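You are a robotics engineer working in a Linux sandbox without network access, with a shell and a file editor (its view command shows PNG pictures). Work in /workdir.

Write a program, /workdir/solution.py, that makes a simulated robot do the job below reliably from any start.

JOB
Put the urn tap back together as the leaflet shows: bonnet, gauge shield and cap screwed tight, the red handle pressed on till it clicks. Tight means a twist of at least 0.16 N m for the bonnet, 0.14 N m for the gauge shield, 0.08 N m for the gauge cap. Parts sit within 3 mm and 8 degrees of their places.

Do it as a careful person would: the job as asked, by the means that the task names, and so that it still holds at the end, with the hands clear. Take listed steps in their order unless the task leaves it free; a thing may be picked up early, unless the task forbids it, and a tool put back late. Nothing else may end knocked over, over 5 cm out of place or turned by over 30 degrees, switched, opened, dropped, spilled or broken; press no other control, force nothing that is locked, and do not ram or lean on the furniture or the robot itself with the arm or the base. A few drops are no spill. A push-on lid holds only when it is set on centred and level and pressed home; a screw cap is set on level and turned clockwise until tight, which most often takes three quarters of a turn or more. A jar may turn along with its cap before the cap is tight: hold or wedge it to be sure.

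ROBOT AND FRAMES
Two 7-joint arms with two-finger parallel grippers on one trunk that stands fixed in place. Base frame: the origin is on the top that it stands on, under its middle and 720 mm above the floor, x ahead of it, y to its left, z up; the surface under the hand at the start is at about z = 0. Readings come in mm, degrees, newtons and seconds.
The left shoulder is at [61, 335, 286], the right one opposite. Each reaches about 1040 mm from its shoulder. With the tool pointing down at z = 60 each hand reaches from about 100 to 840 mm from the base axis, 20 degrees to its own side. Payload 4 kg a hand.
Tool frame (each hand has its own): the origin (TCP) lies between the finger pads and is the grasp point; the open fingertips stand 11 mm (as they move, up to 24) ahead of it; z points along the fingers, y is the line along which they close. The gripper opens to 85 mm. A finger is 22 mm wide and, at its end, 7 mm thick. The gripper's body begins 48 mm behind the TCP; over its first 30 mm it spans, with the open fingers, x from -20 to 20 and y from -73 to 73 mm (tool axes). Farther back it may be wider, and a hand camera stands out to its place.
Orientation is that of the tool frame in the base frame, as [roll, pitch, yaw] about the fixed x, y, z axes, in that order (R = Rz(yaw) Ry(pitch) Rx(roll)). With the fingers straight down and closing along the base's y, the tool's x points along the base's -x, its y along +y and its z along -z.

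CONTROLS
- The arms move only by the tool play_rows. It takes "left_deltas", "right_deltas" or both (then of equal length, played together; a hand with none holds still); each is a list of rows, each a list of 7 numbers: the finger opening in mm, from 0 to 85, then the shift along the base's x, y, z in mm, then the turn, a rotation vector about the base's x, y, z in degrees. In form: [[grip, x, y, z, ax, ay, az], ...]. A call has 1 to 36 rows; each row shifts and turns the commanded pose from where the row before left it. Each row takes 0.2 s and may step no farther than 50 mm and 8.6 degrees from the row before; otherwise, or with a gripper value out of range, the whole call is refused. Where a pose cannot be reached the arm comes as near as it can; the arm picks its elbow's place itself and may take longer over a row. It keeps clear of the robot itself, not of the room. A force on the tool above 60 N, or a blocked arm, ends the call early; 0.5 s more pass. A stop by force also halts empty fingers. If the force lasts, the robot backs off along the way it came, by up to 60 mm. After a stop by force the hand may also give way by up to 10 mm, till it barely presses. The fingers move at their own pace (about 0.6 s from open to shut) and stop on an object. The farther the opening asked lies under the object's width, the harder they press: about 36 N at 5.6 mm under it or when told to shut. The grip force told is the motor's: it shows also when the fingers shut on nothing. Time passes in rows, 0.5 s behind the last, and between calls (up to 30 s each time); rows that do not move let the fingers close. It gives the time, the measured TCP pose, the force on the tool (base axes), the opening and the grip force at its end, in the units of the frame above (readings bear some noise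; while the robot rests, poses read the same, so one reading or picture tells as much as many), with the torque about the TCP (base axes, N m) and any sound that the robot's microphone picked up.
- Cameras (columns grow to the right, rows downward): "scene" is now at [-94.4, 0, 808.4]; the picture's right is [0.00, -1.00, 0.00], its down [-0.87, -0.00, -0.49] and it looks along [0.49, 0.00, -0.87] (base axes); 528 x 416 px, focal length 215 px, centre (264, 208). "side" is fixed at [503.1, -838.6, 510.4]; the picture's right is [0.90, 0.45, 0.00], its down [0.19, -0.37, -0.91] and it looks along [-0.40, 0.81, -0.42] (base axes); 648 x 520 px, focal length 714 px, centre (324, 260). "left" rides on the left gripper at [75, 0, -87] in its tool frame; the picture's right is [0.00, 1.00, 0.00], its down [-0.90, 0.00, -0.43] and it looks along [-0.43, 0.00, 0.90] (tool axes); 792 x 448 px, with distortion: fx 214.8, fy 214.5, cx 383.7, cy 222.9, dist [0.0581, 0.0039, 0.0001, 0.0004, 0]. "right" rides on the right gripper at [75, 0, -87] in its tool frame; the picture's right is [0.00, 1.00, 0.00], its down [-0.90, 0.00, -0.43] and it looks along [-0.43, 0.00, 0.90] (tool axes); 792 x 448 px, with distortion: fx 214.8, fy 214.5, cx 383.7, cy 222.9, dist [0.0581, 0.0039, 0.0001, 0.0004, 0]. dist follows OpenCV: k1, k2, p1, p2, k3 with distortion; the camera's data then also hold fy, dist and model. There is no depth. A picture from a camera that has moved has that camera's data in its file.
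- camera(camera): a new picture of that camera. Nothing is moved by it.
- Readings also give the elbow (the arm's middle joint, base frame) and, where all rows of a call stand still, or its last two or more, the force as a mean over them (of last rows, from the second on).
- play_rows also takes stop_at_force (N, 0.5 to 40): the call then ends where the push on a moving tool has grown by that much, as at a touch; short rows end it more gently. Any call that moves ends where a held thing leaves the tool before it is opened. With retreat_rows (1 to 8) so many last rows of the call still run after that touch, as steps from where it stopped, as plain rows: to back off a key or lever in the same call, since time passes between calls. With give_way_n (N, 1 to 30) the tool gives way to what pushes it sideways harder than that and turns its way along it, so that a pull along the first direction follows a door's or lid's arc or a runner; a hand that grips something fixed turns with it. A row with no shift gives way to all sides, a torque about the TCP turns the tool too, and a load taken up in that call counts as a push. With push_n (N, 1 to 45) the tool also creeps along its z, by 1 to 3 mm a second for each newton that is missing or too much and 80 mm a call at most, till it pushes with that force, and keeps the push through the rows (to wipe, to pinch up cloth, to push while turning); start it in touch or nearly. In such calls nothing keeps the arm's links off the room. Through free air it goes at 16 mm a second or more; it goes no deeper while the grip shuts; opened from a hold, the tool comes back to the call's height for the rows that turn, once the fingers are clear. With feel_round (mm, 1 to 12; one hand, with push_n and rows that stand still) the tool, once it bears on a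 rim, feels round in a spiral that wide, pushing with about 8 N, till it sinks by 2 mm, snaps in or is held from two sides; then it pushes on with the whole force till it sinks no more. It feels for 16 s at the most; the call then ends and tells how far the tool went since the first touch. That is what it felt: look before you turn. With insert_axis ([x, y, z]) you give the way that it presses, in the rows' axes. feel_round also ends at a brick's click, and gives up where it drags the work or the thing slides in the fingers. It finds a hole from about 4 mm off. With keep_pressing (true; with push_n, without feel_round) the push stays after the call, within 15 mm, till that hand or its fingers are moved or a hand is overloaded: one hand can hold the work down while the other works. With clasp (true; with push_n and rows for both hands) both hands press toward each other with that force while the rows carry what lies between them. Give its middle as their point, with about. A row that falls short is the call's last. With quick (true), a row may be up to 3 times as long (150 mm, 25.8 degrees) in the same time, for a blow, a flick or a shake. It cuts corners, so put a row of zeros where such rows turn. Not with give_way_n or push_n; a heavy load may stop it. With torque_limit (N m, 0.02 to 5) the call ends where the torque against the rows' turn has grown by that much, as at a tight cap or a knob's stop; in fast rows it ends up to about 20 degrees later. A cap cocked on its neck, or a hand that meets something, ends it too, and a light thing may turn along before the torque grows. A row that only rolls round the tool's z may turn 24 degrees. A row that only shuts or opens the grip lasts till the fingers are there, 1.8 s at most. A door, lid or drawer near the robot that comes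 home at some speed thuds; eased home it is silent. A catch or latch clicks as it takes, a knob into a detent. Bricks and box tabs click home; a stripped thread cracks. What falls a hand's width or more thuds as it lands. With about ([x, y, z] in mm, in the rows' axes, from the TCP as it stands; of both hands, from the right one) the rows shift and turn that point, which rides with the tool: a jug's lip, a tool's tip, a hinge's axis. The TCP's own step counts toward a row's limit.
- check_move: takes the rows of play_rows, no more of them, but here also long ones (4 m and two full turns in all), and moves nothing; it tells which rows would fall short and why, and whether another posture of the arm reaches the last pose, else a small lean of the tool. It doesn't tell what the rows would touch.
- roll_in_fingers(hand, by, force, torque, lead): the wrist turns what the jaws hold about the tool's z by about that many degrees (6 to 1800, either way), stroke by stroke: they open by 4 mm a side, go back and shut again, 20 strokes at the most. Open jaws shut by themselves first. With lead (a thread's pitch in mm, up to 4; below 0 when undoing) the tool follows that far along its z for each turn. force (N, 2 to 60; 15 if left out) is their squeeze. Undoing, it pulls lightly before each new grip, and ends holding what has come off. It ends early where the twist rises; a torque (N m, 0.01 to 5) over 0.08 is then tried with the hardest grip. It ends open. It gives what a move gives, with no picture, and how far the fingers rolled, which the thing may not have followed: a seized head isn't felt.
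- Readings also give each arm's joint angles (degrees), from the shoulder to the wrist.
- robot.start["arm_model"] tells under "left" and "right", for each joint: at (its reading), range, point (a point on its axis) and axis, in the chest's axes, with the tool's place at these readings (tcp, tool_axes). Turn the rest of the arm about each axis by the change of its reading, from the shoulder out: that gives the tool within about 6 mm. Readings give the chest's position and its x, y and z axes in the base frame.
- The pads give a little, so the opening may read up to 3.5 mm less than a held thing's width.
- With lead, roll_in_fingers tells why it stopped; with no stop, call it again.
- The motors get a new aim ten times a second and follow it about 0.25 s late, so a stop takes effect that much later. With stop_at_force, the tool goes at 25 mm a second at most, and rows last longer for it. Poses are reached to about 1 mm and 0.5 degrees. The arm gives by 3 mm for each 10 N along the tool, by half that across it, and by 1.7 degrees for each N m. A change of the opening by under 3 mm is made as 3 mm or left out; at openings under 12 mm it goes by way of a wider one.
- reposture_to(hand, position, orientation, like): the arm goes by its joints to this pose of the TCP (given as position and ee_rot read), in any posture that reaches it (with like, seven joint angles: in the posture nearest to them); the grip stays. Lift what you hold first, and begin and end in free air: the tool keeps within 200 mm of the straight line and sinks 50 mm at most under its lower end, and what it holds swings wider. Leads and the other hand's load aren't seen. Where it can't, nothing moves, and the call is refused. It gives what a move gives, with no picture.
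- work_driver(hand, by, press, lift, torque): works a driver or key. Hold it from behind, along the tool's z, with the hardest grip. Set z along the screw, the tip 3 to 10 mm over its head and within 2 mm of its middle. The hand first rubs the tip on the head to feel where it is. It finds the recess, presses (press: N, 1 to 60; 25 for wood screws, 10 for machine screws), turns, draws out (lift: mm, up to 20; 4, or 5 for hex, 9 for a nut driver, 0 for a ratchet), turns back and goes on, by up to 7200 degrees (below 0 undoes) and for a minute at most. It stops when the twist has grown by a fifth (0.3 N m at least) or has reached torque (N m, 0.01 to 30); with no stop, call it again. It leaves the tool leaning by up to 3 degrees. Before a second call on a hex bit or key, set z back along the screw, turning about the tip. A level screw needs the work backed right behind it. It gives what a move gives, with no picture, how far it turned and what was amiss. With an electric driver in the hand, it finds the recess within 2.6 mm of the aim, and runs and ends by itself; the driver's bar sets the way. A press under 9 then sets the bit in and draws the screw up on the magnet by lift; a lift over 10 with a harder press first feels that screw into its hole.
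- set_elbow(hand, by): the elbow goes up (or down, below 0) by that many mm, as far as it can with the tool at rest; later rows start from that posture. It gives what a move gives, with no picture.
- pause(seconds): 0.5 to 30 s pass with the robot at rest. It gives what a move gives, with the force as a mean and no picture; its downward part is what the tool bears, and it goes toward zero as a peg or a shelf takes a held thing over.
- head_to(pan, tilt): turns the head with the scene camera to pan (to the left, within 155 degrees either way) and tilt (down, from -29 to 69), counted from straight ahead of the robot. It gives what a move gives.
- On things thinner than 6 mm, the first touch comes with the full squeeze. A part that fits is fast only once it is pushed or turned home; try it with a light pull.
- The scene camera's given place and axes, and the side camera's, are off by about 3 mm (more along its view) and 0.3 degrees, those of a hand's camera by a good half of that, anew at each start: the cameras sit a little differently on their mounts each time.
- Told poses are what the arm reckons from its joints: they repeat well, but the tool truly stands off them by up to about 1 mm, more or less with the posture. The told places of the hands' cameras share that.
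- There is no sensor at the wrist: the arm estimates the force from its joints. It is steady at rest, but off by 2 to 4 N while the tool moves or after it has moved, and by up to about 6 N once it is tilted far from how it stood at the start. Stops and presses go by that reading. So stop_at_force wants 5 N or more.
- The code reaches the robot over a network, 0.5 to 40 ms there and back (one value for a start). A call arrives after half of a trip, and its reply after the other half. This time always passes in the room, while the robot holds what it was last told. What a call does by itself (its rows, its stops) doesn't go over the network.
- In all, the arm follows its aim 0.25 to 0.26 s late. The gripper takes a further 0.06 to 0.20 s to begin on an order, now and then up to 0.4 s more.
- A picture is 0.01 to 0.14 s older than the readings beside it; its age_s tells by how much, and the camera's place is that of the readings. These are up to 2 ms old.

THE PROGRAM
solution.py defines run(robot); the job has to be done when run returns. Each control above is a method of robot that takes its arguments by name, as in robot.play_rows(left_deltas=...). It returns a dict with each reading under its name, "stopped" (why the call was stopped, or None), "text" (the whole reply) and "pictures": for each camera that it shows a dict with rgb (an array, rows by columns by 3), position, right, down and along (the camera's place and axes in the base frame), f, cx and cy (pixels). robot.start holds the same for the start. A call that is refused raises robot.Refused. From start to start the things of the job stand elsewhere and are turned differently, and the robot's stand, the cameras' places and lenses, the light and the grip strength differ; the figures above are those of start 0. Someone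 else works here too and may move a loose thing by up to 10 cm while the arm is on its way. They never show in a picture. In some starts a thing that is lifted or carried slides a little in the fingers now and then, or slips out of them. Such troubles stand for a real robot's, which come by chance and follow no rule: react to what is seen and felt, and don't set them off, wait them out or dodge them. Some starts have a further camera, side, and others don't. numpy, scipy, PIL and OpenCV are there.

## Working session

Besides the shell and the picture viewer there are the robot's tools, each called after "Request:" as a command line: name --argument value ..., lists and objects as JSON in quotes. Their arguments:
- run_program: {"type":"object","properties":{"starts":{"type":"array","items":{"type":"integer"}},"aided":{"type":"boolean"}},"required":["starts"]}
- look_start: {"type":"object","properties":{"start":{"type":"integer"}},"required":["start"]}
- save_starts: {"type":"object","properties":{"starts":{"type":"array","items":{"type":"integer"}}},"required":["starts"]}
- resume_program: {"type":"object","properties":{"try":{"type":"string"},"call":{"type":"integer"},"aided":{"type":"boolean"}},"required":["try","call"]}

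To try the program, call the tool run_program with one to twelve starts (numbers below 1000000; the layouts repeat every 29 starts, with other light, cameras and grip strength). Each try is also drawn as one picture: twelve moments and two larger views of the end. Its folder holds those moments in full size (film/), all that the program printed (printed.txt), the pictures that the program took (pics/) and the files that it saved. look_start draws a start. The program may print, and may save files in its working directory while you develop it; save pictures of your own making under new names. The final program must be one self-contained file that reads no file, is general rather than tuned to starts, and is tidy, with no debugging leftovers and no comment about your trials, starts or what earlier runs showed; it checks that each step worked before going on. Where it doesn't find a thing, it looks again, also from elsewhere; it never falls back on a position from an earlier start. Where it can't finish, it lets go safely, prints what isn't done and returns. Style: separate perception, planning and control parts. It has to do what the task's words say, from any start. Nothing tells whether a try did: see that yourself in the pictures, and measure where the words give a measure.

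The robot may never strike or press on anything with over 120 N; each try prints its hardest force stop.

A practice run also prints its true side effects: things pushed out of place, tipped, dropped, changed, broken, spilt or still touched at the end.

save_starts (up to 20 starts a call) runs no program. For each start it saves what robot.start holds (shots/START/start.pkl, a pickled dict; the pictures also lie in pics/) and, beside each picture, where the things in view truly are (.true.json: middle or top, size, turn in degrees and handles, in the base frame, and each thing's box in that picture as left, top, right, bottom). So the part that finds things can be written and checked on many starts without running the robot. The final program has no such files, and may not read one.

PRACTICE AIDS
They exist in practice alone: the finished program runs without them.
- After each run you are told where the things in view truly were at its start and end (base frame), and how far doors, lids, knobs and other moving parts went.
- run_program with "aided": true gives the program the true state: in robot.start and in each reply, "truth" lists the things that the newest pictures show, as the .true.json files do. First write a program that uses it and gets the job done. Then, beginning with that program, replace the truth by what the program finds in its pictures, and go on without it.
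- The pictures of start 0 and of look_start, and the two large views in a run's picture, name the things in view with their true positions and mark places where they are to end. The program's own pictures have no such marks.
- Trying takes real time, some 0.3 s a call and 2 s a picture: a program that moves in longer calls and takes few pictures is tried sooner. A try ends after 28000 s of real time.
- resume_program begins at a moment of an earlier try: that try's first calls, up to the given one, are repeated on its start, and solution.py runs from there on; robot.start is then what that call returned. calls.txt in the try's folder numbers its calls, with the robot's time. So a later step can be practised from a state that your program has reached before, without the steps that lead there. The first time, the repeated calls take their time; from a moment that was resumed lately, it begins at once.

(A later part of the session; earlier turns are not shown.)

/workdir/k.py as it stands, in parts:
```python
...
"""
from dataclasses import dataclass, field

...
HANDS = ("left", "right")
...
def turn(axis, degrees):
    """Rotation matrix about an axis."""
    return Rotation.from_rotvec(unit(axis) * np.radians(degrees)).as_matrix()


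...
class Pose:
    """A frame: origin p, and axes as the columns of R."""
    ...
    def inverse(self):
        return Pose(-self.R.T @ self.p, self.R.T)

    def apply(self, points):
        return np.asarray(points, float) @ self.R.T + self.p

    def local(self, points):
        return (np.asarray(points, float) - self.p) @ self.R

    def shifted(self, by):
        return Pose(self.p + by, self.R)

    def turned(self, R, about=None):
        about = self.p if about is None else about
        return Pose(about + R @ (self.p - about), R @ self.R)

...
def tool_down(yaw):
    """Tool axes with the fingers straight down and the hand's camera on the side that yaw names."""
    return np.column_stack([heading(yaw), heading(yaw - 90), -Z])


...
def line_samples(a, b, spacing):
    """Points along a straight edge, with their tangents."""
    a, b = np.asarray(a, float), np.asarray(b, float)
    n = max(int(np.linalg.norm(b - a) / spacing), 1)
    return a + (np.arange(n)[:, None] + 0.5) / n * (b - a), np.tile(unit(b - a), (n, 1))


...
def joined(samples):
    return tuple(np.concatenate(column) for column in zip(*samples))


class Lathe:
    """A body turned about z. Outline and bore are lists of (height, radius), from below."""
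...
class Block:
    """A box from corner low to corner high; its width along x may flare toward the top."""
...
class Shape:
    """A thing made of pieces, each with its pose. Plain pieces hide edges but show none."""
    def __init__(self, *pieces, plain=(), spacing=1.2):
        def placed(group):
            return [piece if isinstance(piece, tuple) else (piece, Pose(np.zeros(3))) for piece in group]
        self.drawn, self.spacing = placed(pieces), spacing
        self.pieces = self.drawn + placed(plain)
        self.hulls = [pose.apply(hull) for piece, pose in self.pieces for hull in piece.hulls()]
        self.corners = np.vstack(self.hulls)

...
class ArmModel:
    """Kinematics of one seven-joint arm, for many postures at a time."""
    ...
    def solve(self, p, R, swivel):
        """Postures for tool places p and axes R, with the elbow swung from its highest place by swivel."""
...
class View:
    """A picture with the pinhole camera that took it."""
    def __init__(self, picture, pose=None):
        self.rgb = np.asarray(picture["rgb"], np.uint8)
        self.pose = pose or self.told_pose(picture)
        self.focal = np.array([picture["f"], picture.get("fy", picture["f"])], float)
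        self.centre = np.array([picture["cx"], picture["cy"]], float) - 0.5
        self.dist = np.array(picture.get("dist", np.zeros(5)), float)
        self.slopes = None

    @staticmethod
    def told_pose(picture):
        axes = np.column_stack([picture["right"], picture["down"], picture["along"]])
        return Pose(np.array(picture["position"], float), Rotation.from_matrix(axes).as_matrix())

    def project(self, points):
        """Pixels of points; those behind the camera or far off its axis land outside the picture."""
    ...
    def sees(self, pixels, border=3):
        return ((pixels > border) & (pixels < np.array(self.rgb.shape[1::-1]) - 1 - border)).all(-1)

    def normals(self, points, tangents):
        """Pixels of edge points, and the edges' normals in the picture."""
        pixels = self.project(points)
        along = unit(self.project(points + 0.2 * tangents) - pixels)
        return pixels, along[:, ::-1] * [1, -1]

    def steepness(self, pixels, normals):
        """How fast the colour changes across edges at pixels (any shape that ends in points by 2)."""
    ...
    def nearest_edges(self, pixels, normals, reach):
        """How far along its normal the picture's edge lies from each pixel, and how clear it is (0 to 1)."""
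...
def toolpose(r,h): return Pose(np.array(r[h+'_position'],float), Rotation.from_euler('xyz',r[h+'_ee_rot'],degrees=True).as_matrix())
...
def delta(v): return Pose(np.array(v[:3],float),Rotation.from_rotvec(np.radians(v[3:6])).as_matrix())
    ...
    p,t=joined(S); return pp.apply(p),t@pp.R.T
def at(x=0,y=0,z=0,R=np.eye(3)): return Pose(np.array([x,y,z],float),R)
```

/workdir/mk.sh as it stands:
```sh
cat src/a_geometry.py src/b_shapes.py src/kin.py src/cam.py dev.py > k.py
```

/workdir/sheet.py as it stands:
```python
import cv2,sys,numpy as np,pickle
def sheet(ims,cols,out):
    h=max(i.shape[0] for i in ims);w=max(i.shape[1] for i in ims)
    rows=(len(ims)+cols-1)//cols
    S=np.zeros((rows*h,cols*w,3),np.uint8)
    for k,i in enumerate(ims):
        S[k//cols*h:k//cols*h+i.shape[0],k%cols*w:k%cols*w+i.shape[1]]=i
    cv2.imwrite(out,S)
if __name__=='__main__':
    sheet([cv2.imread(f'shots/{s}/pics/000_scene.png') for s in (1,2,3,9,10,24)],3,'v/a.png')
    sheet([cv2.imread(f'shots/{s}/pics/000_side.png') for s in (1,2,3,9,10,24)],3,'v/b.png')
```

View /workdir/v/a.png

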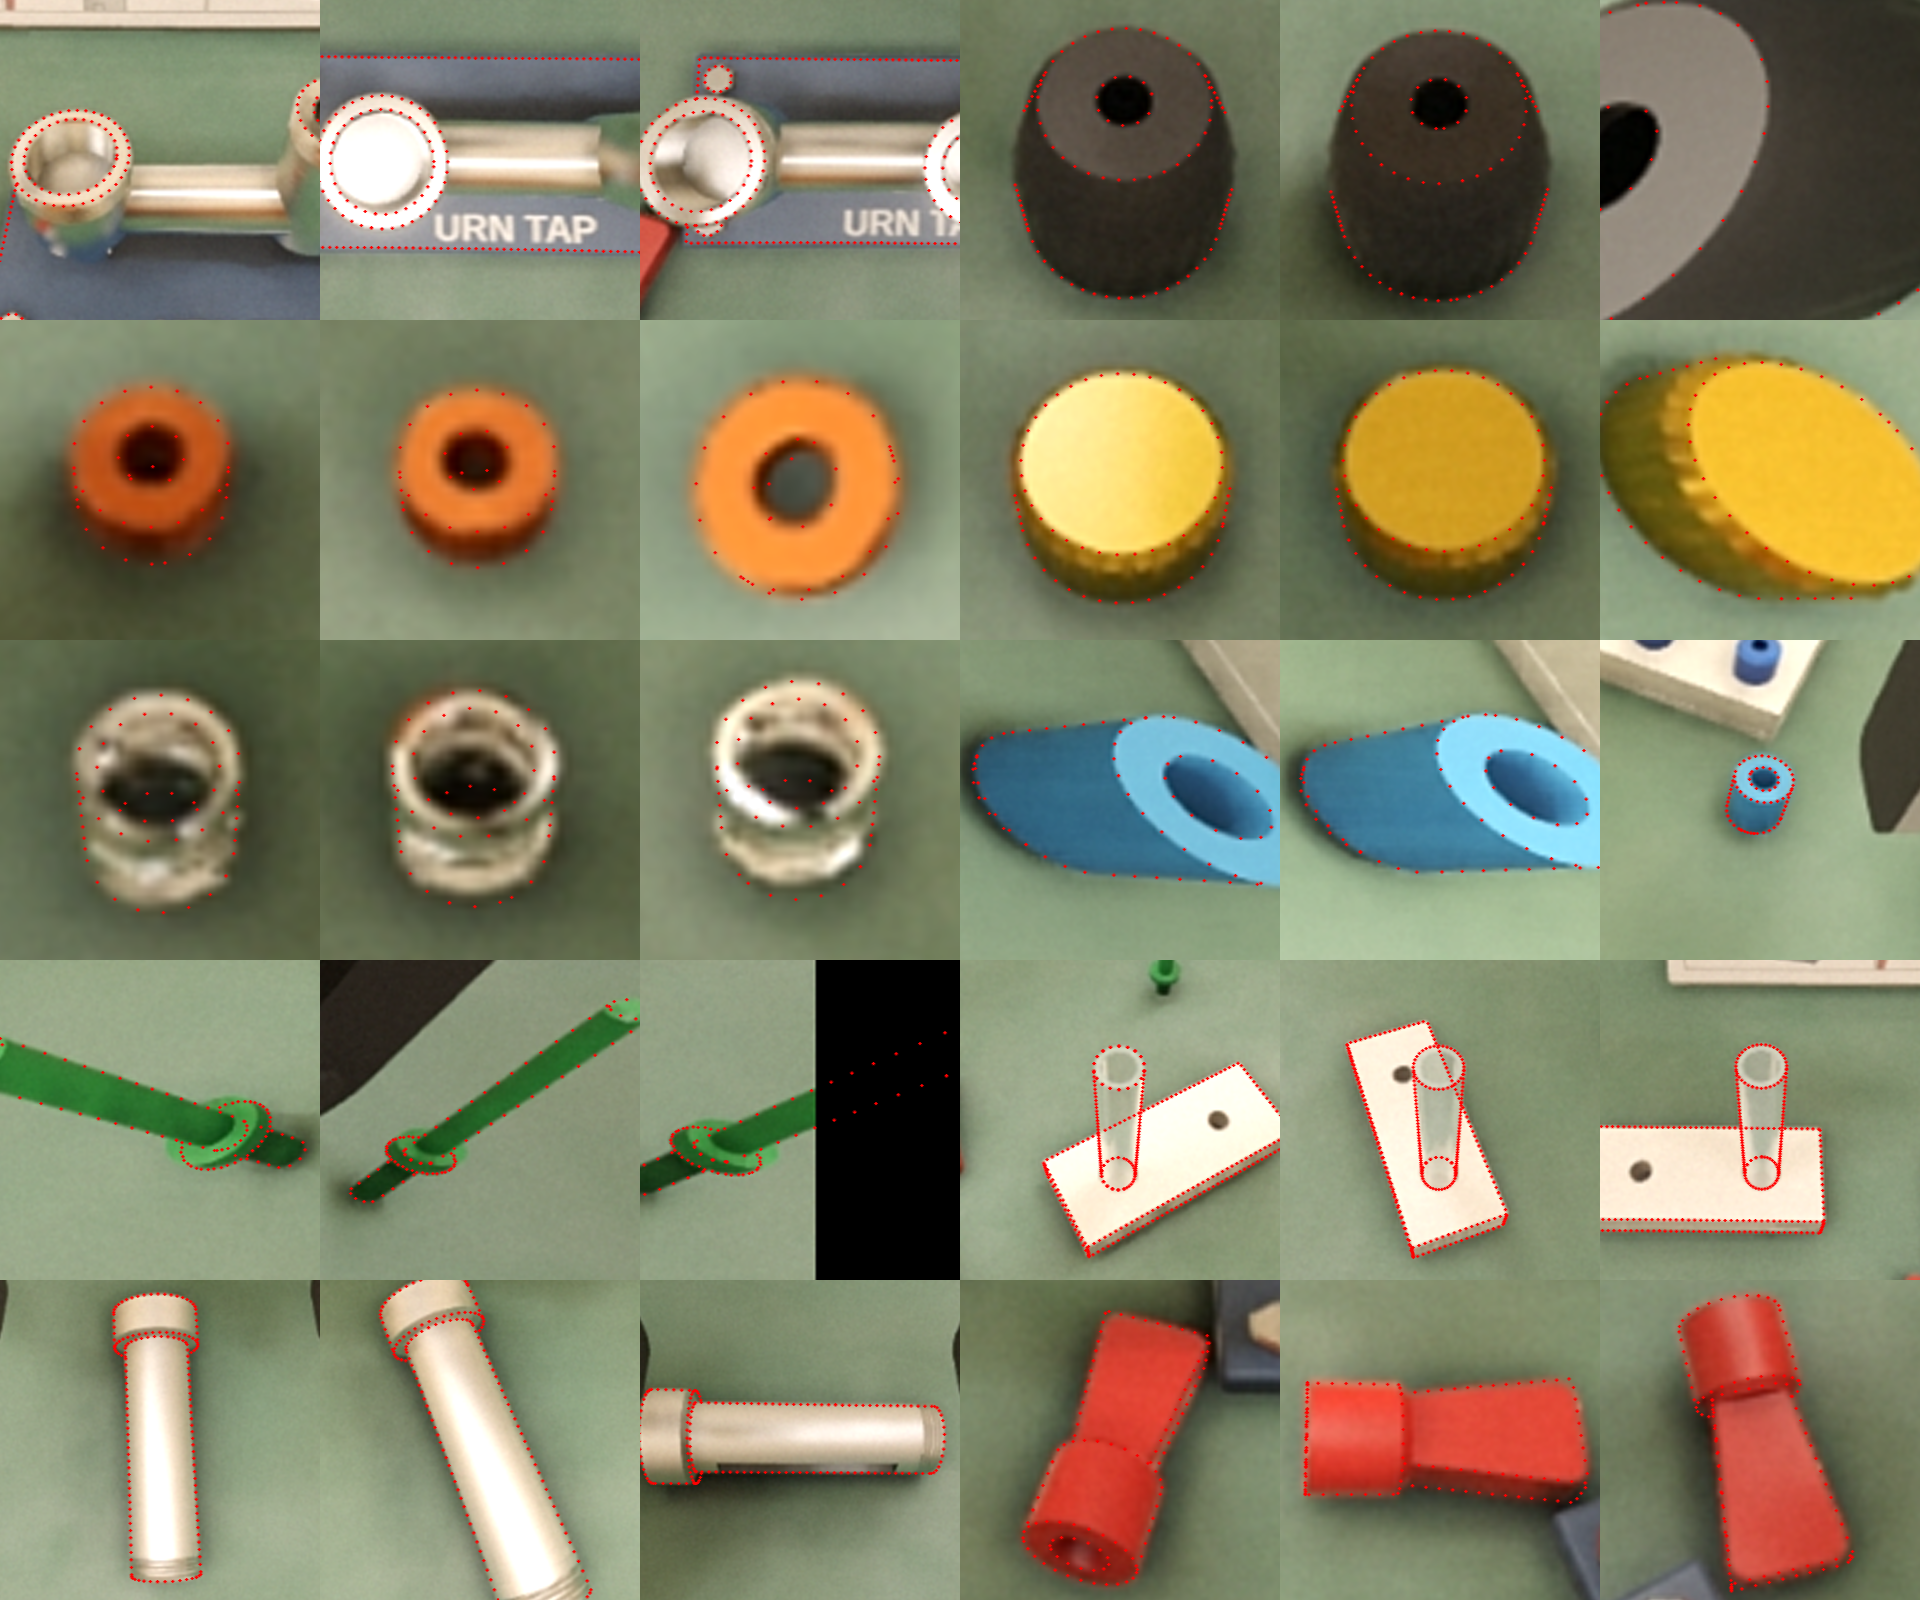

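```bash
cd /workdir && cat > src/c_models.py <<'E'


def at(x=0.0, y=0.0, z=0.0, R=np.eye(3)):
    return Pose(np.array([x, y, z], float), R)


def ring(radius, low, high, bore=None):
    """An upright cylinder of which only the top face gives sharp edges."""
    return Lathe([(low, radius), (high, radius)], [(high - 12, bore), (high, bore)] if bore else (),
                 rings=[(high, r) for r in (radius, bore) if r], sides=False)


WIDE_RIM, NARROW_RIM, NARROW_X = 72.0, 90.0, 67.9

TAP = Shape(Block([-33.9, -33.4, 0], [135, 33.4, 6.5]), Block([106.5, -19.5, 7], [117.3, 19.5, 71.5]),
            ring(15.3, 40, WIDE_RIM, 12.1), (ring(11.9, 40, NARROW_RIM, 8.1), at(NARROW_X)),
            *[(ring(4.7, 6, 12), at(x, y)) for x in (-24.1, 126.8) for y in (-25, 25)],
            plain=[(Lathe([(0, 11), (105, 11)]), at(z=48, R=turn(Y, 90))), Block([96, -16, 32], [106, 16, 64]),
                   Lathe([(18, 8), (40, 8)])], spacing=2.0)
SHAPES = dict(
    cup=Shape(Lathe([(0, 8.5), (3, 10.6), (22, 10.6)], [(6, 5.2), (22, 5.2)])),
    stem=Shape(Lathe([(0, 3.8), (14, 3.8), (14, 8), (17, 8), (17, 3.9), (52.5, 3.9)])),
    spring=Shape(Lathe([(0, 7.2), (16, 7.2)], [(8, 5.3), (16, 5.3)])),
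    bonnet=Shape(Lathe([(0, 20.2), (23, 20.3), (41.5, 14)], [(30, 4.6), (41.5, 4.6)],
                       rings=[(0, 20.2), (41.5, 14), (41.5, 4.6)])),
    handle=Shape(Lathe([(0, 10), (16.2, 10)], [(0, 5), (12, 5)]), Block([-6.9, -4.7, 16.2], [6.9, 4.7, 49.4], 3.7)),
    seal=Shape(Lathe([(0, 7), (8, 7)], [(3, 3), (8, 3)]), spacing=0.8),
    tube=Shape(Lathe([(0, 7), (100, 7)])),
    shield=Shape(Lathe([(0, 15.8), (14, 15.8), (14, 11.8), (96, 11.8)], [(0, 12), (14, 12), (14, 8.5), (96, 8.5)])),
    cap=Shape(Lathe([(0, 15.7), (13.5, 15.7), (15, 14.2)], rings=[(0, 15.7), (15, 14.2)])),
)

FINGER_EDGES = np.array([
    [[10.32, 48.62, 8.04], [9.83, 42.35, 8.48]], [[8.15, 42.65, 10.84], [-4.46, 42.65, 11.04]],
    [[-11.2, 42.65, 5.08], [-11.26, 42.65, -23.98]], [[10.17, 49.48, 2.24], [11.1, 48.51, 7.34]],
    [[6.67, 55.95, -21.04], [6.93, 55.62, -5.07]], [[16.74, 33.31, -62.78], [16.71, 40.26, -54.6]],
    [[9.62, 14.66, -48.32], [9.47, 7.72, -48.25]], [[9.65, 6.94, -48.6], [9.55, 0.95, -50.16]],
    [[6.19, 66.94, -32.74], [6.69, 60.49, -30.93]], [[-12.43, 62.28, -39.45], [-12.41, 60.82, -50.65]],
    [[7.62, 22.65, -53.93], [7.76, 20.14, -51.74]], [[7.53, 19.47, -51.19], [7.52, 16.09, -49.72]],
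    [[11.52, 72.04, -56.12], [11.49, 74.04, -40.6]]])


def fingertips(opening):
    """How far the fingertips stand ahead of the TCP."""
    return np.sqrt(57.5 ** 2 - (37 - (85.4 - opening) / 2) ** 2) - 33


def finger_blocks(opening):
    """Pads, knuckles and links of both fingers, in the tool frame."""
    tip, y = fingertips(opening), opening / 2
    one = [([-11, y, tip - 8], [11, y + 8, tip]), ([-11, y, tip - 38], [11, y + 13, tip - 8]),
           ([-20, y, tip - 58], [20, y + 32, tip - 38]), ([-20, 0, -95], [20, max(y + 32, 64), tip - 58])]
    return [Block(low, high) for low, high in one] + [
        Block([low[0], -high[1], low[2]], [high[0], -low[1], high[2]]) for low, high in one]
E
cat > src/e_fit.py <<'E'


@dataclass
class Match:
    """A fitted pose, with the share of the shape's edges that the pictures bear out."""
    pose: Pose
    score: float


def fit(shape, guess, views, spread, pivot=np.zeros(3), axes=np.eye(3), reaches=(4, 3, 2, 1.5, 1.2, 1.2), keep=None):
    """Move a shape until its edges lie on those in the pictures.

    spread tells how far the guess may be off: three shifts along axes, and three turns about them at the shape's pivot.
    keep, if given, picks the edge points (in the shape's frame) that are to count.
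    """
    centre, state = guess.apply(pivot), np.zeros(6)
    spread = np.maximum(np.array(spread, float), 1e-3)
    pose, score = guess, 0.0
    for reach in reaches:
        slopes, offsets, clarity = [], [], []
        for view in views:
            points, tangents = shape.edges(pose.local(view.pose.p))
            wanted = view.shows(pose.apply(points)) & (keep(points) if keep else True)
            if wanted.sum() < 6:
                continue
            points = pose.apply(points[wanted])
            pixels, normals = view.normals(points, tangents[wanted] @ pose.R.T)
            offset, clear = view.nearest_edges(pixels, normals, reach)
            push = np.column_stack([((view.project(points + 0.1 * a) - pixels) * normals).sum(1) / 0.1 for a in axes.T])
            lever = np.radians((points - pose.apply(pivot)) @ axes)
            slopes.append(np.hstack([push, np.cross(lever, push)]))
            offsets.append(offset)
            clarity.append(clear)
        if not slopes:
            return Match(guess, 0.0)
        slopes, offsets, clarity = np.vstack(slopes), np.concatenate(offsets), np.concatenate(clarity)
        step, noise = np.zeros(6), 0.25 ** 2 * max(len(offsets) / 25, 1)
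        for _ in range(4):
            weights = clarity / (1 + ((offsets - slopes @ step) / max(reach / 3, 0.4)) ** 2) ** 2 / noise
            step = np.linalg.solve(slopes.T @ (slopes * weights[:, None]) + np.diag(spread ** -2),
                                   slopes.T @ (weights * offsets) - state / spread ** 2)
        state += step
        spin = Rotation.from_rotvec(np.radians(axes @ state[3:])).as_matrix()
        pose = guess.turned(spin, centre).shifted(axes @ state[:3])
        score = np.mean((abs(offsets - slopes @ step) < 0.7) * np.minimum(2 * clarity, 1))
    return Match(pose, score)


def camera_mount(picture, tool):
    """Where a hand's camera sits on its tool, from the outline of the open fingers in its picture."""
    view = View(picture, tool.inverse() @ View.told_pose(picture))
    outline = Shape()
    edges = joined(line_samples(a * side, b * side, np.linalg.norm(b - a) / 8.5)
                   for a, b in FINGER_EDGES for side in ([1, 1, 1], [1, -1, 1]))
    outline.edges = lambda eye: edges
    shifts = np.mgrid[-5:6, -5:6, -5:6].reshape(3, -1).T
    _, normals = view.normals(*edges)
    sharp = np.minimum(view.steepness(view.project(edges[0] + shifts[:, None]), normals), 20).mean(1)
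    match = fit(outline, at(*shifts[sharp.argmax()]), [view], [3, 3, 3, 0.15, 0.15, 0.15], pivot=view.pose.p,
                reaches=(3, 2, 1.5, 1.5))
    return match.pose.inverse() @ view.pose, match.score
E
python3 - <<'E'
s=open('/workdir/src/b_shapes.py').read()
s=s.replace("self.corners = np.vstack(self.hulls)","self.corners = np.vstack(self.hulls or [np.zeros((0, 3))])")
open('/workdir/src/b_shapes.py','w').write(s)
s=open('/workdir/src/cam.py').read()
s=s.replace("        self.slopes = None\n","        self.slopes = None\n        self.covered = np.zeros(self.rgb.shape[:2], np.uint8)\n",1)
s=s.replace('''    def normals(self''','''    def draw(self, mask, hulls):
        """Fill the outlines of convex pieces into a mask."""
        for hull in hulls:
            pixels = self.project(hull)
            pixels = pixels[pixels[:, 0] > -999]
            if len(pixels) > 2:
                cv2.fillConvexPoly(mask, cv2.convexHull(np.round(pixels * 8).astype(np.int32)), 1, shift=3)
        return mask

    def cover(self, hulls):
        """The same view, less what these convex pieces stand in front of."""
        view = copy(self)
        view.covered = self.covered | cv2.dilate(self.draw(np.zeros_like(self.covered), hulls), np.ones((5, 5)))
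        return view

    def shows(self, points):
        pixels = self.project(points)
        inside = self.sees(pixels)
        column, row = np.moveaxis(np.round(pixels * inside[..., None]).astype(int), -1, 0)
        return inside & (self.covered[row, column] == 0)

    def normals(self''')
open('/workdir/src/cam.py','w').write(s)
s=open('/workdir/src/a_geometry.py').read()
s=s.replace("from dataclasses","from copy import copy\nfrom dataclasses")
open('/workdir/src/a_geometry.py','w').write(s)
s=open('/workdir/dev.py').read()
s=s.replace("def at(x=0,y=0,z=0,R=np.eye(3)): return Pose(np.array([x,y,z],float),R)\n","")
open('/workdir/dev.py','w').write(s)
E
mv src/cam.py src/d_view.py; mv src/kin.py src/h_kin.py
echo 'cat src/*.py dev.py > k.py' > mk.sh; sh mk.sh
cat > t9.py <<'E'
from k import *
SG,C,told,tag=pickle.load(open('gripcal.pkl','rb'))
t=time.time()
for k,(s,h) in enumerate(tag[:14]):
    d=pickle.load(open(f'shots/{s}/start.pkl','rb'))
    m,sc=camera_mount(d['pictures'][h],toolpose(d,h))
    ref=told[k]@delta(C[k])
    print(s,h,m.p,m.p-ref.p,np.degrees(Rotation.from_matrix(m.R@ref.R.T).as_rotvec()),round(sc,2),C[k,6].round(2),d[h+'_width'])
print(time.time()-t, C[:,6].mean())
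E
python3 t9.py
```

```text
0 left [ 74.26   0.27 -85.5 ] [0.01 0.   0.02] [ 0.   -0.02 -0.  ] 0.93 -0.01 85.3
0 right [ 75.5    1.63 -87.02] [-0.01 -0.01  0.02] [-0.   -0.02 -0.  ] 1.0 -0.07 85.3
1 left [ 75.45  -0.12 -86.21] [ 0.   -0.01 -0.04] [-0.01  0.04  0.  ] 0.99 0.11 85.2
1 right [ 74.6   -0.46 -86.49] [-0.03 -0.05  0.01] [-0.03 -0.01 -0.01] 1.0 -0.11 85.2
2 left [ 74.19  -1.42 -84.77] [ 0.05 -0.02  0.07] [-0.01 -0.06 -0.01] 0.92 0.04 85.2
2 right [ 75.71  -2.36 -89.57] [ 0.03  0.02 -0.01] [-0.01  0.02  0.02] 0.98 0.11 85.2
3 left [ 74.44  -1.55 -85.87] [-0.   -0.07  0.03] [-0.02 -0.04 -0.03] 0.92 -0.14 85.1
3 right [ 75.15   0.66 -88.1 ] [-0.03  0.02  0.03] [ 0.01 -0.04  0.01] 0.94 -0.17 85.1
4 left [ 75.01  -0.73 -83.88] [ 0.02 -0.02  0.05] [ 0.   -0.05 -0.01] 1.0 -0.06 85.1
4 right [ 77.37  -1.14 -87.53] [0.02 0.   0.03] [ 0.   -0.03  0.  ] 0.99 -0.02 85.1
5 left [ 74.77   2.17 -90.83] [-0.04  0.04 -0.03] [0.01 0.03 0.02] 0.98 -0.0 85.1
5 right [ 77.44  -0.32 -90.  ] [-0.01 -0.03 -0.05] [-0.01  0.06 -0.01] 0.95 0.12 85.1
6 left [ 72.2   -0.   -86.44] [ 0.01 -0.02 -0.01] [-0.02  0.01 -0.  ] 0.97 0.05 85.1
6 right [ 74.36  -0.69 -88.98] [-0.01 -0.01 -0.02] [-0.01  0.02  0.  ] 0.94 0.01 85.1
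0.7408182621002197 -0.0017341045430581642
```

```bash
cd /workdir && cat > explib.py <<'E'
import pickle,time
np.set_printoptions(precision=1,suppress=True,linewidth=220)
def euler(R): return Rotation.from_matrix(R).as_euler('xyz',degrees=True).tolist()
def toolpose(r,h): return Pose(np.array(r[h+'_position'],float), Rotation.from_euler('xyz',r[h+'_ee_rot'],degrees=True).as_matrix())
def P(x,y,z,yaw=180,R=None): return Pose(np.array([x,y,z],float),tool_down(yaw) if R is None else R)
def rv(R): return np.degrees(Rotation.from_matrix(R).as_rotvec())
def dl(v): return Pose(np.array(v[:3],float),Rotation.from_rotvec(np.radians(v[3:6])).as_matrix())
class Ex:
    def __init__(s,robot):
        s.r=robot; s.last=robot.start; s.log=[]
        d=robot.start
        s.g={h:(85 if d[h+'_width']>84 else d[h+'_width']) for h in HANDS}
        d0=pickle.load(open('/workdir/shots/0/start.pkl','rb')) if 0 else None
        s.m={h:ArmModel(AM[h],Pose(np.array([0,-.1,285.8]),np.array([[1.0, 0.0004, 0.0], [-0.0004, 1.0, 0.0], [0.0, 0.0, 1.0]]).T)) for h in HANDS}
        s.mount={h:dl(MT[h]) for h in HANDS}
    def pose(s,h): return toolpose(s.last,h)
    def rows(s,h,P,g=None,step=45,ang=8):
        P0=s.pose(h)
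        if g is not None: s.g[h]=g
        dp=P.p-P0.p; dr=rv(P.R@P0.R.T)
        n=int(max(1,np.ceil(np.linalg.norm(dp)/step),np.ceil(np.linalg.norm(dr)/ang)))
        return [[float(v) for v in (s.g[h],*(dp/n),*(dr/n))] for _ in range(n)]
    def play(s,h,rows,**k):
        rows=[[float(v) for v in r] for r in rows]
        for i in range(0,len(rows),36):
            s.last=s.r.play_rows(**{h+'_deltas':rows[i:i+36]},**k)
        return s.last
    def go(s,h,P,g=None,step=45,ang=8,still=0,quiet=False,**k):
        r=s.play(h,s.rows(h,P,g,step,ang)+[[s.g[h],0,0,0,0,0,0]]*still,**k)
        n=s.pose(h)
        if not quiet: s.say(h,'go err %s %s'%(n.p-P.p,rv(n.R@P.R.T)))
        return r
    def by(s,h,d,n=1,rot=(0,0,0),still=0,**k):
        s.play(h,[[s.g[h],*(np.array(d)/n),*(np.array(rot)/n)]]*n+[[s.g[h],0,0,0,0,0,0]]*still,**k); s.say(h,'by %s %s'%(d,k or ''))
    def grip(s,h,g):
        s.g[h]=g; s.play(h,[[g,0,0,0,0,0,0]]); s.say(h,'grip %s'%g)
    def pause(s,h,t):
        s.last=s.r.pause(seconds=t); s.say(h,'pause')
    def ik(s,h,P,sw=0):
        q,ok=s.m[h].solve(P.p[None],P.R[None],np.array([sw],float)); return q[0]
    def rep(s,h,P,sw=0):
        q=s.ik(h,P,sw)
        try:
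            s.last=s.r.reposture_to(hand=h,position=P.p.tolist(),orientation=euler(P.R),like=q.tolist())
            s.say(h,'rep %s'%q); return True
        except s.r.Refused as e: print('REFUSED',P.p,q,e); return False
    def say(s,h,m=''):
        r=s.last; f=lambda k:np.array(r[h+k])
        extra={k:v for k,v in r.items() if not k.startswith(('left_','right_','chest','head','arm_m')) and k not in('text','t','stopped','truth','pictures')}
        print(m,'| t',r['t'],f('_position'),'F',f('_wrist_force'),'M',r[h+'_moment'],'w',r[h+'_width'],r[h+'_grasp_force'],'q',np.round(r[h+'_joint angles']).astype(int).tolist(),r['stopped'] or '',extra or '')
    def pic(s,c,name=''):
        r=s.r.camera(camera=c); p=r['pictures'][c]
        s.log.append(dict(name=name,cam=c,pic=p,read={k:v for k,v in s.last.items() if k!='pictures'},truth=r.get('truth')))
        pickle.dump(s.log,open('log.pkl','wb'))
        s.truth={t['name']:t for t in (r.get('truth') or [])}
        if c not in HANDS: return View(p)
        return View(p,s.pose(c)@s.mount[c])
    def masked(s,h,v,held=None):
        T=s.pose(h)
        return v.cover([T.apply(b.corners) for b in finger_blocks(s.last[h+'_width'])]+([(T@held[1]).apply(u) for u in SHAPES[held[0]].hulls] if held else []))
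    def locate(s,h,name,guess,spread=(5,5,.3,0,0,0)):
        v=s.masked(h,s.pic(h,name)); m=fit(SHAPES[name],guess,[v],spread)
        print('  ',name,'at',m.pose.p,round(m.score,2)); return m.pose
    def inhand(s,h,name,held,v=None):
        v=v or s.pic(h,name+'_held'); T=s.pose(h)
        m=fit(SHAPES[name],T@held,[v],(2,.5,2,.5,3,0),pivot=held.inverse().p,axes=T.R)
        n=T.inverse()@m.pose; print('   held',name,n.p,'was',held.p,'axis',n.axis*57.3,round(m.score,2)); return n
    def tap(s,h,guess,held=None,v=None):
        v=s.masked(h,v or s.pic(h,'tap'),held); m=fit(TAP,guess,[v],(3,3,2,.2,.2,1))
        print('   tap',m.pose.p,rv(m.pose.R),round(m.score,2)); return m.pose
E
cat > mkexp.py <<'E'
import sys,glob
from k import *
d=pickle.load(open('shots/0/start.pkl','rb'))
MT={}
for h in HANDS:
    m,_=camera_mount(d['pictures'][h],toolpose(d,h)); MT[h]=[*m.p.tolist(),*np.degrees(Rotation.from_matrix(m.R).as_rotvec()).tolist()]
src=''.join(open(f).read() for f in ['src/a_geometry.py','src/b_shapes.py','src/c_models.py','src/d_view.py','src/e_fit.py','src/h_kin.py'])
open('solution.py','w').write(src+'\nAM=%r\nMT=%r\n'%(json.loads(json.dumps(d['arm_model'])),MT)+open('explib.py').read()+open(sys.argv[1]).read())
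E
cat > e3.py <<'E'
TAP0=Pose(np.array([266,23.3,0]),turn(Z,-90.8))
def run(robot):
    x=Ex(robot); h='left'
    x.go('right',P(300,-600,380))
    x.go(h,P(330,50,300)); x.go(h,P(266,23,200,270)); x.pause(h,1)
    for d in ((0,0,0),(.3,0,0),(.3,0,0),(.5,0,0),(1,0,0),(-.5,0,0),(0,.5,0),(0,0,-.5),(0,0,0)): x.by(h,d)
    x.by(h,(0,0,-30),3); x.pause(h,.5); x.by(h,(0,0,30),3,still=2); x.pause(h,.5)
    tap=x.tap(h,TAP0)
    x.go(h,P(189,-250,200,330)); x.go(h,P(150,-318,130,360))
    cup=x.locate(h,'cup',at(189,-318))
    G=Pose(cup.p+[0,0,35],tool_down(360))
    x.go(h,G.shifted([0,0,40]),g=45); x.locate(h,'cup',cup); x.go(h,G,step=15); x.go(h,G)
    x.grip(h,19); held=x.pose(h).inverse()@cup
    x.inhand(h,'cup',held)
    x.by(h,(0,0,130),4); held=x.inhand(h,'cup',held)
    x.go(h,P(266,23,165,270)); x.go(h,P(266,23,145,270))
    v=x.pic(h,'hover'); held=x.inhand(h,'cup',held,v); tap=x.tap(h,tap,('cup',held),v)
    T=x.pose(h); part=T@held
    x.go(h,T.shifted(tap.p+[0,0,76]-part.p),step=15)
    x.go(h,T.shifted(tap.p+[0,0,76]-part.p),step=15)
    x.pic(h,'over'); x.pic('side')
    x.by(h,(0,0,-20),20,stop_at_force=6); print('cup bottom',(x.pose(h)@held).p); x.pause(h,.5)
    x.pic(h,'in'); x.grip(h,35); x.by(h,(0,0,60),3); x.locate(h,'cup',at(*tap.p[:2],60),(2,2,3,0,0,0))
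E
python3 mkexp.py e3.py
```

```text
(no output)
```

Request:
run_program --starts '[0]' --aided true

```text
start 0: the program ran to its end; ended at 46 s after 42 calls; force stops 0; side effects: none; picture: runs/007_start0/film.png
truly, at the start (base frame, mm): seat cup middle [189.0, -318.0, 11.0], turned 25.0 degrees; valve stem middle [200.0, 214.0, 26.0], turned -23.0 degrees; valve spring middle [101.0, -91.0, 8.0], turned -131.0 degrees; gauge seal middle [194.0, -164.0, 4.0], turned -141.0 degrees; sight tube middle [284.0, 138.0, 54.0], turned -91.0 degrees; bonnet middle [179.0, -99.0, 21.0], turned -130.0 degrees; tap handle middle [218.0, 79.0, 9.0], turned 73.0 degrees; gauge shield middle [403.0, 322.0, 14.0], turned -158.0 degrees; gauge cap middle [247.0, -179.0, 8.0], turned 151.0 degrees; leaflet middle [489.0, -24.0, 133.0], turned -91.0 degrees; wash jet middle [303.0, -375.0, 17.0], turned -91.0 degrees; spacer bush middle [371.0, -367.0, 8.0], turned -91.0 degrees; wash jet middle [258.0, -374.0, 17.0], turned -91.0 degrees; wash jet middle [302.0, -419.0, 17.0], turned -91.0 degrees; wash jet middle [257.0, -418.0, 17.0], turned -91.0 degrees; wash jet middle [213.0, -373.0, 17.0], turned -91.0 degrees
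truly, at the end (base frame, mm): seat cup middle [189.0, -318.0, 11.0], turned 25.0 degrees; valve stem middle [200.0, 214.0, 26.0], turned -23.0 degrees; valve spring middle [101.0, -91.0, 8.0], turned -131.0 degrees; gauge seal middle [194.0, -164.0, 4.0], turned -141.0 degrees; sight tube middle [284.0, 138.0, 54.0], turned -91.0 degrees; bonnet middle [179.0, -99.0, 21.0], turned -130.0 degrees; tap handle middle [218.0, 79.0, 9.0], turned 73.0 degrees; gauge shield middle [403.0, 322.0, 14.0], turned -158.0 degrees; gauge cap middle [247.0, -179.0, 8.0], turned 151.0 degrees; leaflet middle [489.0, -24.0, 133.0], turned -91.0 degrees; draining block middle [284.0, 163.0, 9.0], turned -91.0 degrees; wash arm middle [315.0, -672.0, 13.0], turned -91.0 degrees; leaflet middle [541.0, -674.0, 133.0], turned -91.0 degrees; rinse arm middle [387.0, -673.0, 10.0], turned -91.0 degrees; wash jet middle [302.0, -419.0, 17.0], turned -91.0 degrees; wash jet middle [257.0, -418.0, 17.0], turned -91.0 degrees
would meet the other arm; short by 34.0 mm and 4.0 degrees)', "left joints allow a turn about the tool's z of": [20.0, 0.0]}
grip 19 | t 30.7 [ 170.6 -282.8  165.2] F [0.  1.  0.9] M [-0.24, 0.05, 0.02] w 19.1 0.0 q [80, 50, 0, 56, 0, 75, -64]  {"left joints allow a turn about the tool's z of": [60.0, 0.0]}
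   held cup [ 26.4  30.5 165.6] was [ 26.6  30.2 165.2] axis [  0.1  -0.2 -57.3] 0.88
by (0, 0, 130)  | t 32.1 [ 170.5 -282.3  294.9] F [-0.9  0.1 -0.1] M [-0.02, -0.22, 0.11] w 19.1 0.2 q [80, 48, 0, 36, 0, 96, -64]  {"left joints allow a turn about the tool's z of": [250.0, -120.0]}
   held cup [ 26.2  30.3 165.2] was [ 26.6  30.2 165.2] axis [  0.1  -0.1 -57.3] 0.05
go err [-0.2 -0.7 -0.3] [-0.3  0.1  0.1] | t 34.7 [265.8  22.3 164.7] F [-0.9 -2.   0.3] M [0.21, -0.22, -0.06] w 19.1 0.1 q [42, 20, -17, 113, 7, 48, 26]  {"left joints allow a turn about the tool's z of": [220.0, -260.0]}
go err [ 0.2 -0.2 -0.3] [0.4 0.1 0.2] | t 35.4 [266.2  22.8 144.7] F [-1.   0.4  1.7] M [-0.05, -0.12, 0.14] w 19.1 0.0 q [45, 22, -14, 114, 8, 45, 26]  {"left joints allow a turn about the tool's z of": [210.0, -260.0]}
   held cup [ 26.5  32.  164.7] was [ 26.2  30.3 165.2] axis [  0.2  -0.7 -57.3] 0.23
   tap [265.8  23.5   0.8] [  0.1   0.  -90.7] 0.81
go err [-0.1  0.5  0.1] [-0.1 -0.   0. ] | t 37.7 [297.9  49.5 241.8] F [-1.3  0.1 -1.8] M [0.07, -0.17, -0.11] w 19.1 0.0 q [37, 13, -15, 105, 4, 63, 36]  {"left joints allow a turn about the tool's z of": [210.0, -220.0]}
go err [0.2 0.  0.1] [ 0.  -0.1 -0. ] | t 38.5 [298.2  49.  241.8] F [-1.1 -0.3 -1.2] M [0.08, -0.16, -0.07] w 19.1 0.0 q [37, 13, -15, 105, 4, 63, 36]  {"left joints allow a turn about the tool's z of": [210.0, -220.0]}
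by (0, 0, -20) {'stop_at_force': 6} | t 43.1 [298.9  48.8 221.9] F [-0.5 -0.7  0.6] M [0.02, -0.14, 0.09] w 19.1 0.1 q [38, 15, -15, 107, 5, 59, 35]  {"left joints allow a turn about the tool's z of": [210.0, -290.0]}
cup bottom [266.9  23.4  57. ]
pause | t 44.1 [298.9  48.7 222.1] F [-0.5 -0.7  0.6] M [0.04, -0.13, 0.09] w 19.1 0.1 q [38, 15, -15, 107, 5, 59, 35]  
grip 35 | t 45.1 [299.   48.7 222.1] F [-0.5 -0.7  0.5] M [0.04, -0.12, 0.12] w 35.3 0.1 q [38, 15, -15, 107, 5, 59, 35]  {"left joints allow a turn about the tool's z of": [210.0, -290.0]}
by (0, 0, 60)  | t 46.2 [299.1  49.  282.2] F [-0.8 -0.6 -1. ] M [0.03, -0.12, 0.09] w 35.3 0.1 q [37, 11, -16, 99, 3, 70, 37]  {"left joints allow a turn about the tool's z of": [200.0, -220.0]}
   cup at [266.2  22.3  60.1] 0.41
```

```bash
cd /workdir && head -c 7000 runs/007_start0/printed.txt | sed 's/{"left joints allow.*//' 
```

```text
go err [ 0.5 -0.3  0.9] [ 0. -0. -0.] | t 2.7 [ 300.5 -600.3  380.9] F [1.7 0.8 0. ] M [-0.08, 0.56, 0.14] w 85.3 0.1 q [84, -54, 57, 87, 50, 118, 168]  {"right joints allow a turn about the tool's z of": [360.0, 0.0]}
go err [ 1.  -0.3 -0.1] [ 0.  -0.1  0.1] | t 5.0 [331.   49.7 299.9] F [-0.2  0.5  0.1] M [-0.06, -0.04, 0.21] w 85.3 0.1 q [17, 16, -37, 93, 10, 74, 124]  
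go err [0.2 1.  0. ] [-0.2  0.  -0.1] | t 8.1 [266.2  24.  200. ] F [0.  0.4 0.4] M [-0.02, -0.02, 0.17] w 85.3 0.0 q [38, 17, -22, 109, 7, 55, 26]  
pause | t 9.6 [266.5  23.7 200.4] F [-0.1  0.1  0.7] M [-0.01, -0.02, 0.16] w 85.3 0.0 q [38, 17, -22, 109, 7, 55, 27]  
by (0, 0, 0)  | t 11.1 [265.5  23.7 200.4] F [0.4 0.3 0.5] M [0.01, 0.02, 0.14] w 85.3 0.0 q [38, 17, -22, 109, 7, 55, 26]  
by (0.3, 0, 0)  | t 11.8 [265.6  23.7 200.5] F [0.4 0.3 0.5] M [0.01, 0.0, 0.14] w 85.3 0.0 q [38, 17, -22, 109, 7, 55, 26]  
by (0.3, 0, 0)  | t 12.6 [265.6  23.7 200.4] F [0.4 0.4 0.5] M [-0.02, 0.0, 0.17] w 85.3 0.1 q [38, 17, -22, 109, 7, 55, 26]  
by (0.5, 0, 0)  | t 13.3 [266.8  23.6 200.5] F [-0.1  0.1  0.2] M [-0.04, -0.01, 0.16] w 85.3 0.1 q [38, 17, -22, 109, 7, 55, 27]  
by (1, 0, 0)  | t 14.0 [267.8  23.8 200.6] F [-0.6  0.  -0.1] M [-0.05, -0.08, 0.1] w 85.3 0.1 q [38, 17, -22, 109, 7, 55, 27]  
by (-0.5, 0, 0)  | t 14.8 [267.7  23.8 200.5] F [-0.7 -0.1 -0.1] M [-0.05, -0.08, 0.11] w 85.3 0.0 q [38, 17, -22, 109, 7, 55, 27]  
by (0, 0.5, 0)  | t 15.5 [267.7  23.8 200.5] F [-0.7  0.  -0.1] M [-0.04, -0.1, 0.11] w 85.3 0.1 q [38, 17, -22, 109, 7, 55, 27]  
by (0, 0, -0.5)  | t 16.3 [267.7  23.8 200.5] F [-0.7 -0.1  0. ] M [-0.03, -0.07, 0.11] w 85.3 0.1 q [38, 17, -22, 109, 7, 55, 27]  
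by (0, 0, 0)  | t 17.0 [267.7  23.8 200.5] F [-0.7  0.   0. ] M [-0.06, -0.07, 0.1] w 85.3 0.1 q [38, 17, -22, 109, 7, 55, 27]  
by (0, 0, -30)  | t 18.1 [267.3  23.6 170. ] F [-0.1 -1.3  1.9] M [0.3, -0.05, 0.11] w 85.3 0.1 q [39, 20, -21, 112, 9, 49, 25]  
pause | t 19.2 [267.1  23.8 170.2] F [ 0.1 -1.   1.9] M [0.26, 0.03, 0.11] w 85.3 0.0 q [39, 20, -21, 112, 9, 49, 25]  
by (0, 0, 30)  | t 20.7 [266.6  23.3 200.5] F [ 0.1 -0.1 -1.9] M [0.0, 0.03, -0.05] w 85.3 0.0 q [38, 17, -22, 109, 8, 55, 27]  
pause | t 21.7 [266.6  23.4 200.3] F [ 0.1 -0.1 -1.8] M [0.0, 0.04, -0.04] w 85.3 0.1 q [38, 17, -22, 109, 8, 55, 27]  
   tap [265.7  23.1   0.4] [  0.   -0.  -90.7] 0.75
go err [1.3 0.1 0.7] [ 0.2  0.2 -0.1] | t 24.8 [ 190.3 -249.9  200.7] F [-1.4  1.5  0.2] M [-0.31, -0.12, -0.03] w 85.3 0.1 q [76, 44, -4, 61, 2, 76, -48]  
go err [20.6 35.8 36.6] [  0.2  -0.  -15.5] | t 25.9 [ 170.6 -282.2  166.6] F [-0.5  1.   0.4] M [-0.26, -0.07, 0.04] w 85.3 0.0 q [80, 49, 0, 56, 0, 75, -64]  {'left hand out of reach, approached as far as the arm can': 'row 3 (row 3: the arm would meet the other arm; short by 27.0 mm and 8.0 degrees)', "left joints allow a turn about the tool's z of": [0.0, 0.0]}
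   cup at [ 188.2 -318.8   -0. ] 0.88
go err [-17.6  36.7  91.3] [  0.2  -0.  -15.5] | t 28.0 [ 170.6 -282.1  166.3] F [-0.3  0.6  0.2] M [-0.17, -0.05, 0.03] w 45.4 0.0 q [80, 49, 0, 56, 0, 75, -64]  {'left hand out of reach, approached as far as the arm can': 'row 1 (row 1: the arm would meet the other arm; short by 33.0 mm and 5.0 degrees)', "left joints allow a turn about the tool's z of": [10.0, 0.0]}
   cup at [ 188.3 -318.8   -0. ] 0.91
go err [-17.7  36.  129.8] [  0.2  -0.  -15.5] | t 28.8 [ 170.5 -282.8  164.8] F [0.  1.  0.9] M [-0.25, 0.05, 0.03] w 45.4 0.0 q [80, 50, 0, 56, 0, 75, -64]  {'left hand out of reach, approached as far as the arm can': 'row 1 (row 1: the arm would meet the other arm; short by 12.0 mm and 1.0 degrees)', "left joints allow a turn about the tool's z of": [20.0, 0.0]}
go err [-17.6  36.  130.2] [  0.1  -0.  -15.5] | t 29.5 [ 170.6 -282.8  165.2] F [0.  0.9 0.9] M [-0.21, 0.07, 0.02] w 45.4 0.0 q [80, 50, 0, 56, 0, 75, -64]  {'left hand out of reach, approached as far as the arm can': 'row 1 (row 1: the arm would meet the other arm; short by 34.0 mm and 4.0 degrees)', "left joints allow a turn about the tool's z of": [20.0, 0.0]}
grip 19 | t 30.7 [ 170.6 -282.8  165.2] F [0.  1.  0.9] M [-0.24, 0.05, 0.02] w 19.1 0.0 q [80, 50, 0, 56, 0, 75, -64]  
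   held cup [ 26.4  30.5 165.6] was [ 26.6  30.2 165.2] axis [  0.1  -0.2 -57.3] 0.88
by (0, 0, 130)  | t 32.1 [ 170.5 -282.3  294.9] F [-0.9  0.1 -0.1] M [-0.02, -0.22, 0.11] w 19.1 0.2 q [80, 48, 0, 36, 0, 96, -64]  
   held cup [ 26.2  30.3 165.2] was [ 26.6  30.2 165.2] axis [  0.1  -0.1 -57.3] 0.05
go err [-0.2 -0.7 -0.3] [-0.3  0.1  0.1] | t 34.7 [265.8  22.3 164.7] F [-0.9 -2.   0.3] M [0.21, -0.22, -0.06] w 19.1 0.1 q [42, 20, -17, 113, 7, 48, 26]  
go err [ 0.2 -0.2 -0.3] [0.4 0.1 0.2] | t 35.4 [266.2  22.8 144.7] F [-1.   0.4  1.7] M [-0.05, -0.12, 0.14] w 19.1 0.0 q [45, 22, -14, 114, 8, 45, 26]  
   held cup [ 26.5  32.  164.7] was [ 26.2  30.3 165.2] axis [  0.2  -0.7 -57.3] 0.23
   tap [265.8  23.5   0.8] [  0.1   0.  -90.7] 0.81
go err [-0.1  0.5  0.1] [-0.1 -0.   0. ] | t 37.7 [297.9  49.5 241.8] F [-1.3  0.1 -1.8] M [0.07, -0.17, -0.11] w 19.1 0.0 q [37, 13, -15, 105, 4, 63, 36]  
go err [0.2 0.  0.1] [ 0.  -0.1 -0. ] | t 38.5 [298.2  49.  241.8] F [-1.1 -0.3 -1.2] M [0.08, -0.16, -0.07] w 19.1 0.0 q [37, 13, -15, 105, 4, 63, 36]  
by (0, 0, -20) {'stop_at_force': 6} | t 43.1 [298.9  48.8 221.9] F [-0.5 -0.7  0.6] M [0.02, -0.14, 0.09] w 19.1 0.1 q [38, 15, -15, 107, 5, 59, 35]  
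cup bottom [266.9  23.4  57. ]
pause | t 44.1 [298.9  48.7 222.1] F [-0.5 -0.7  0.6] M [0.04, -0.13, 0.09] w 19.1 0.1 q [38, 15, -15, 107, 5, 59, 35]  
grip 35 | t 45.1 [299.   48.7 222.1] 
```

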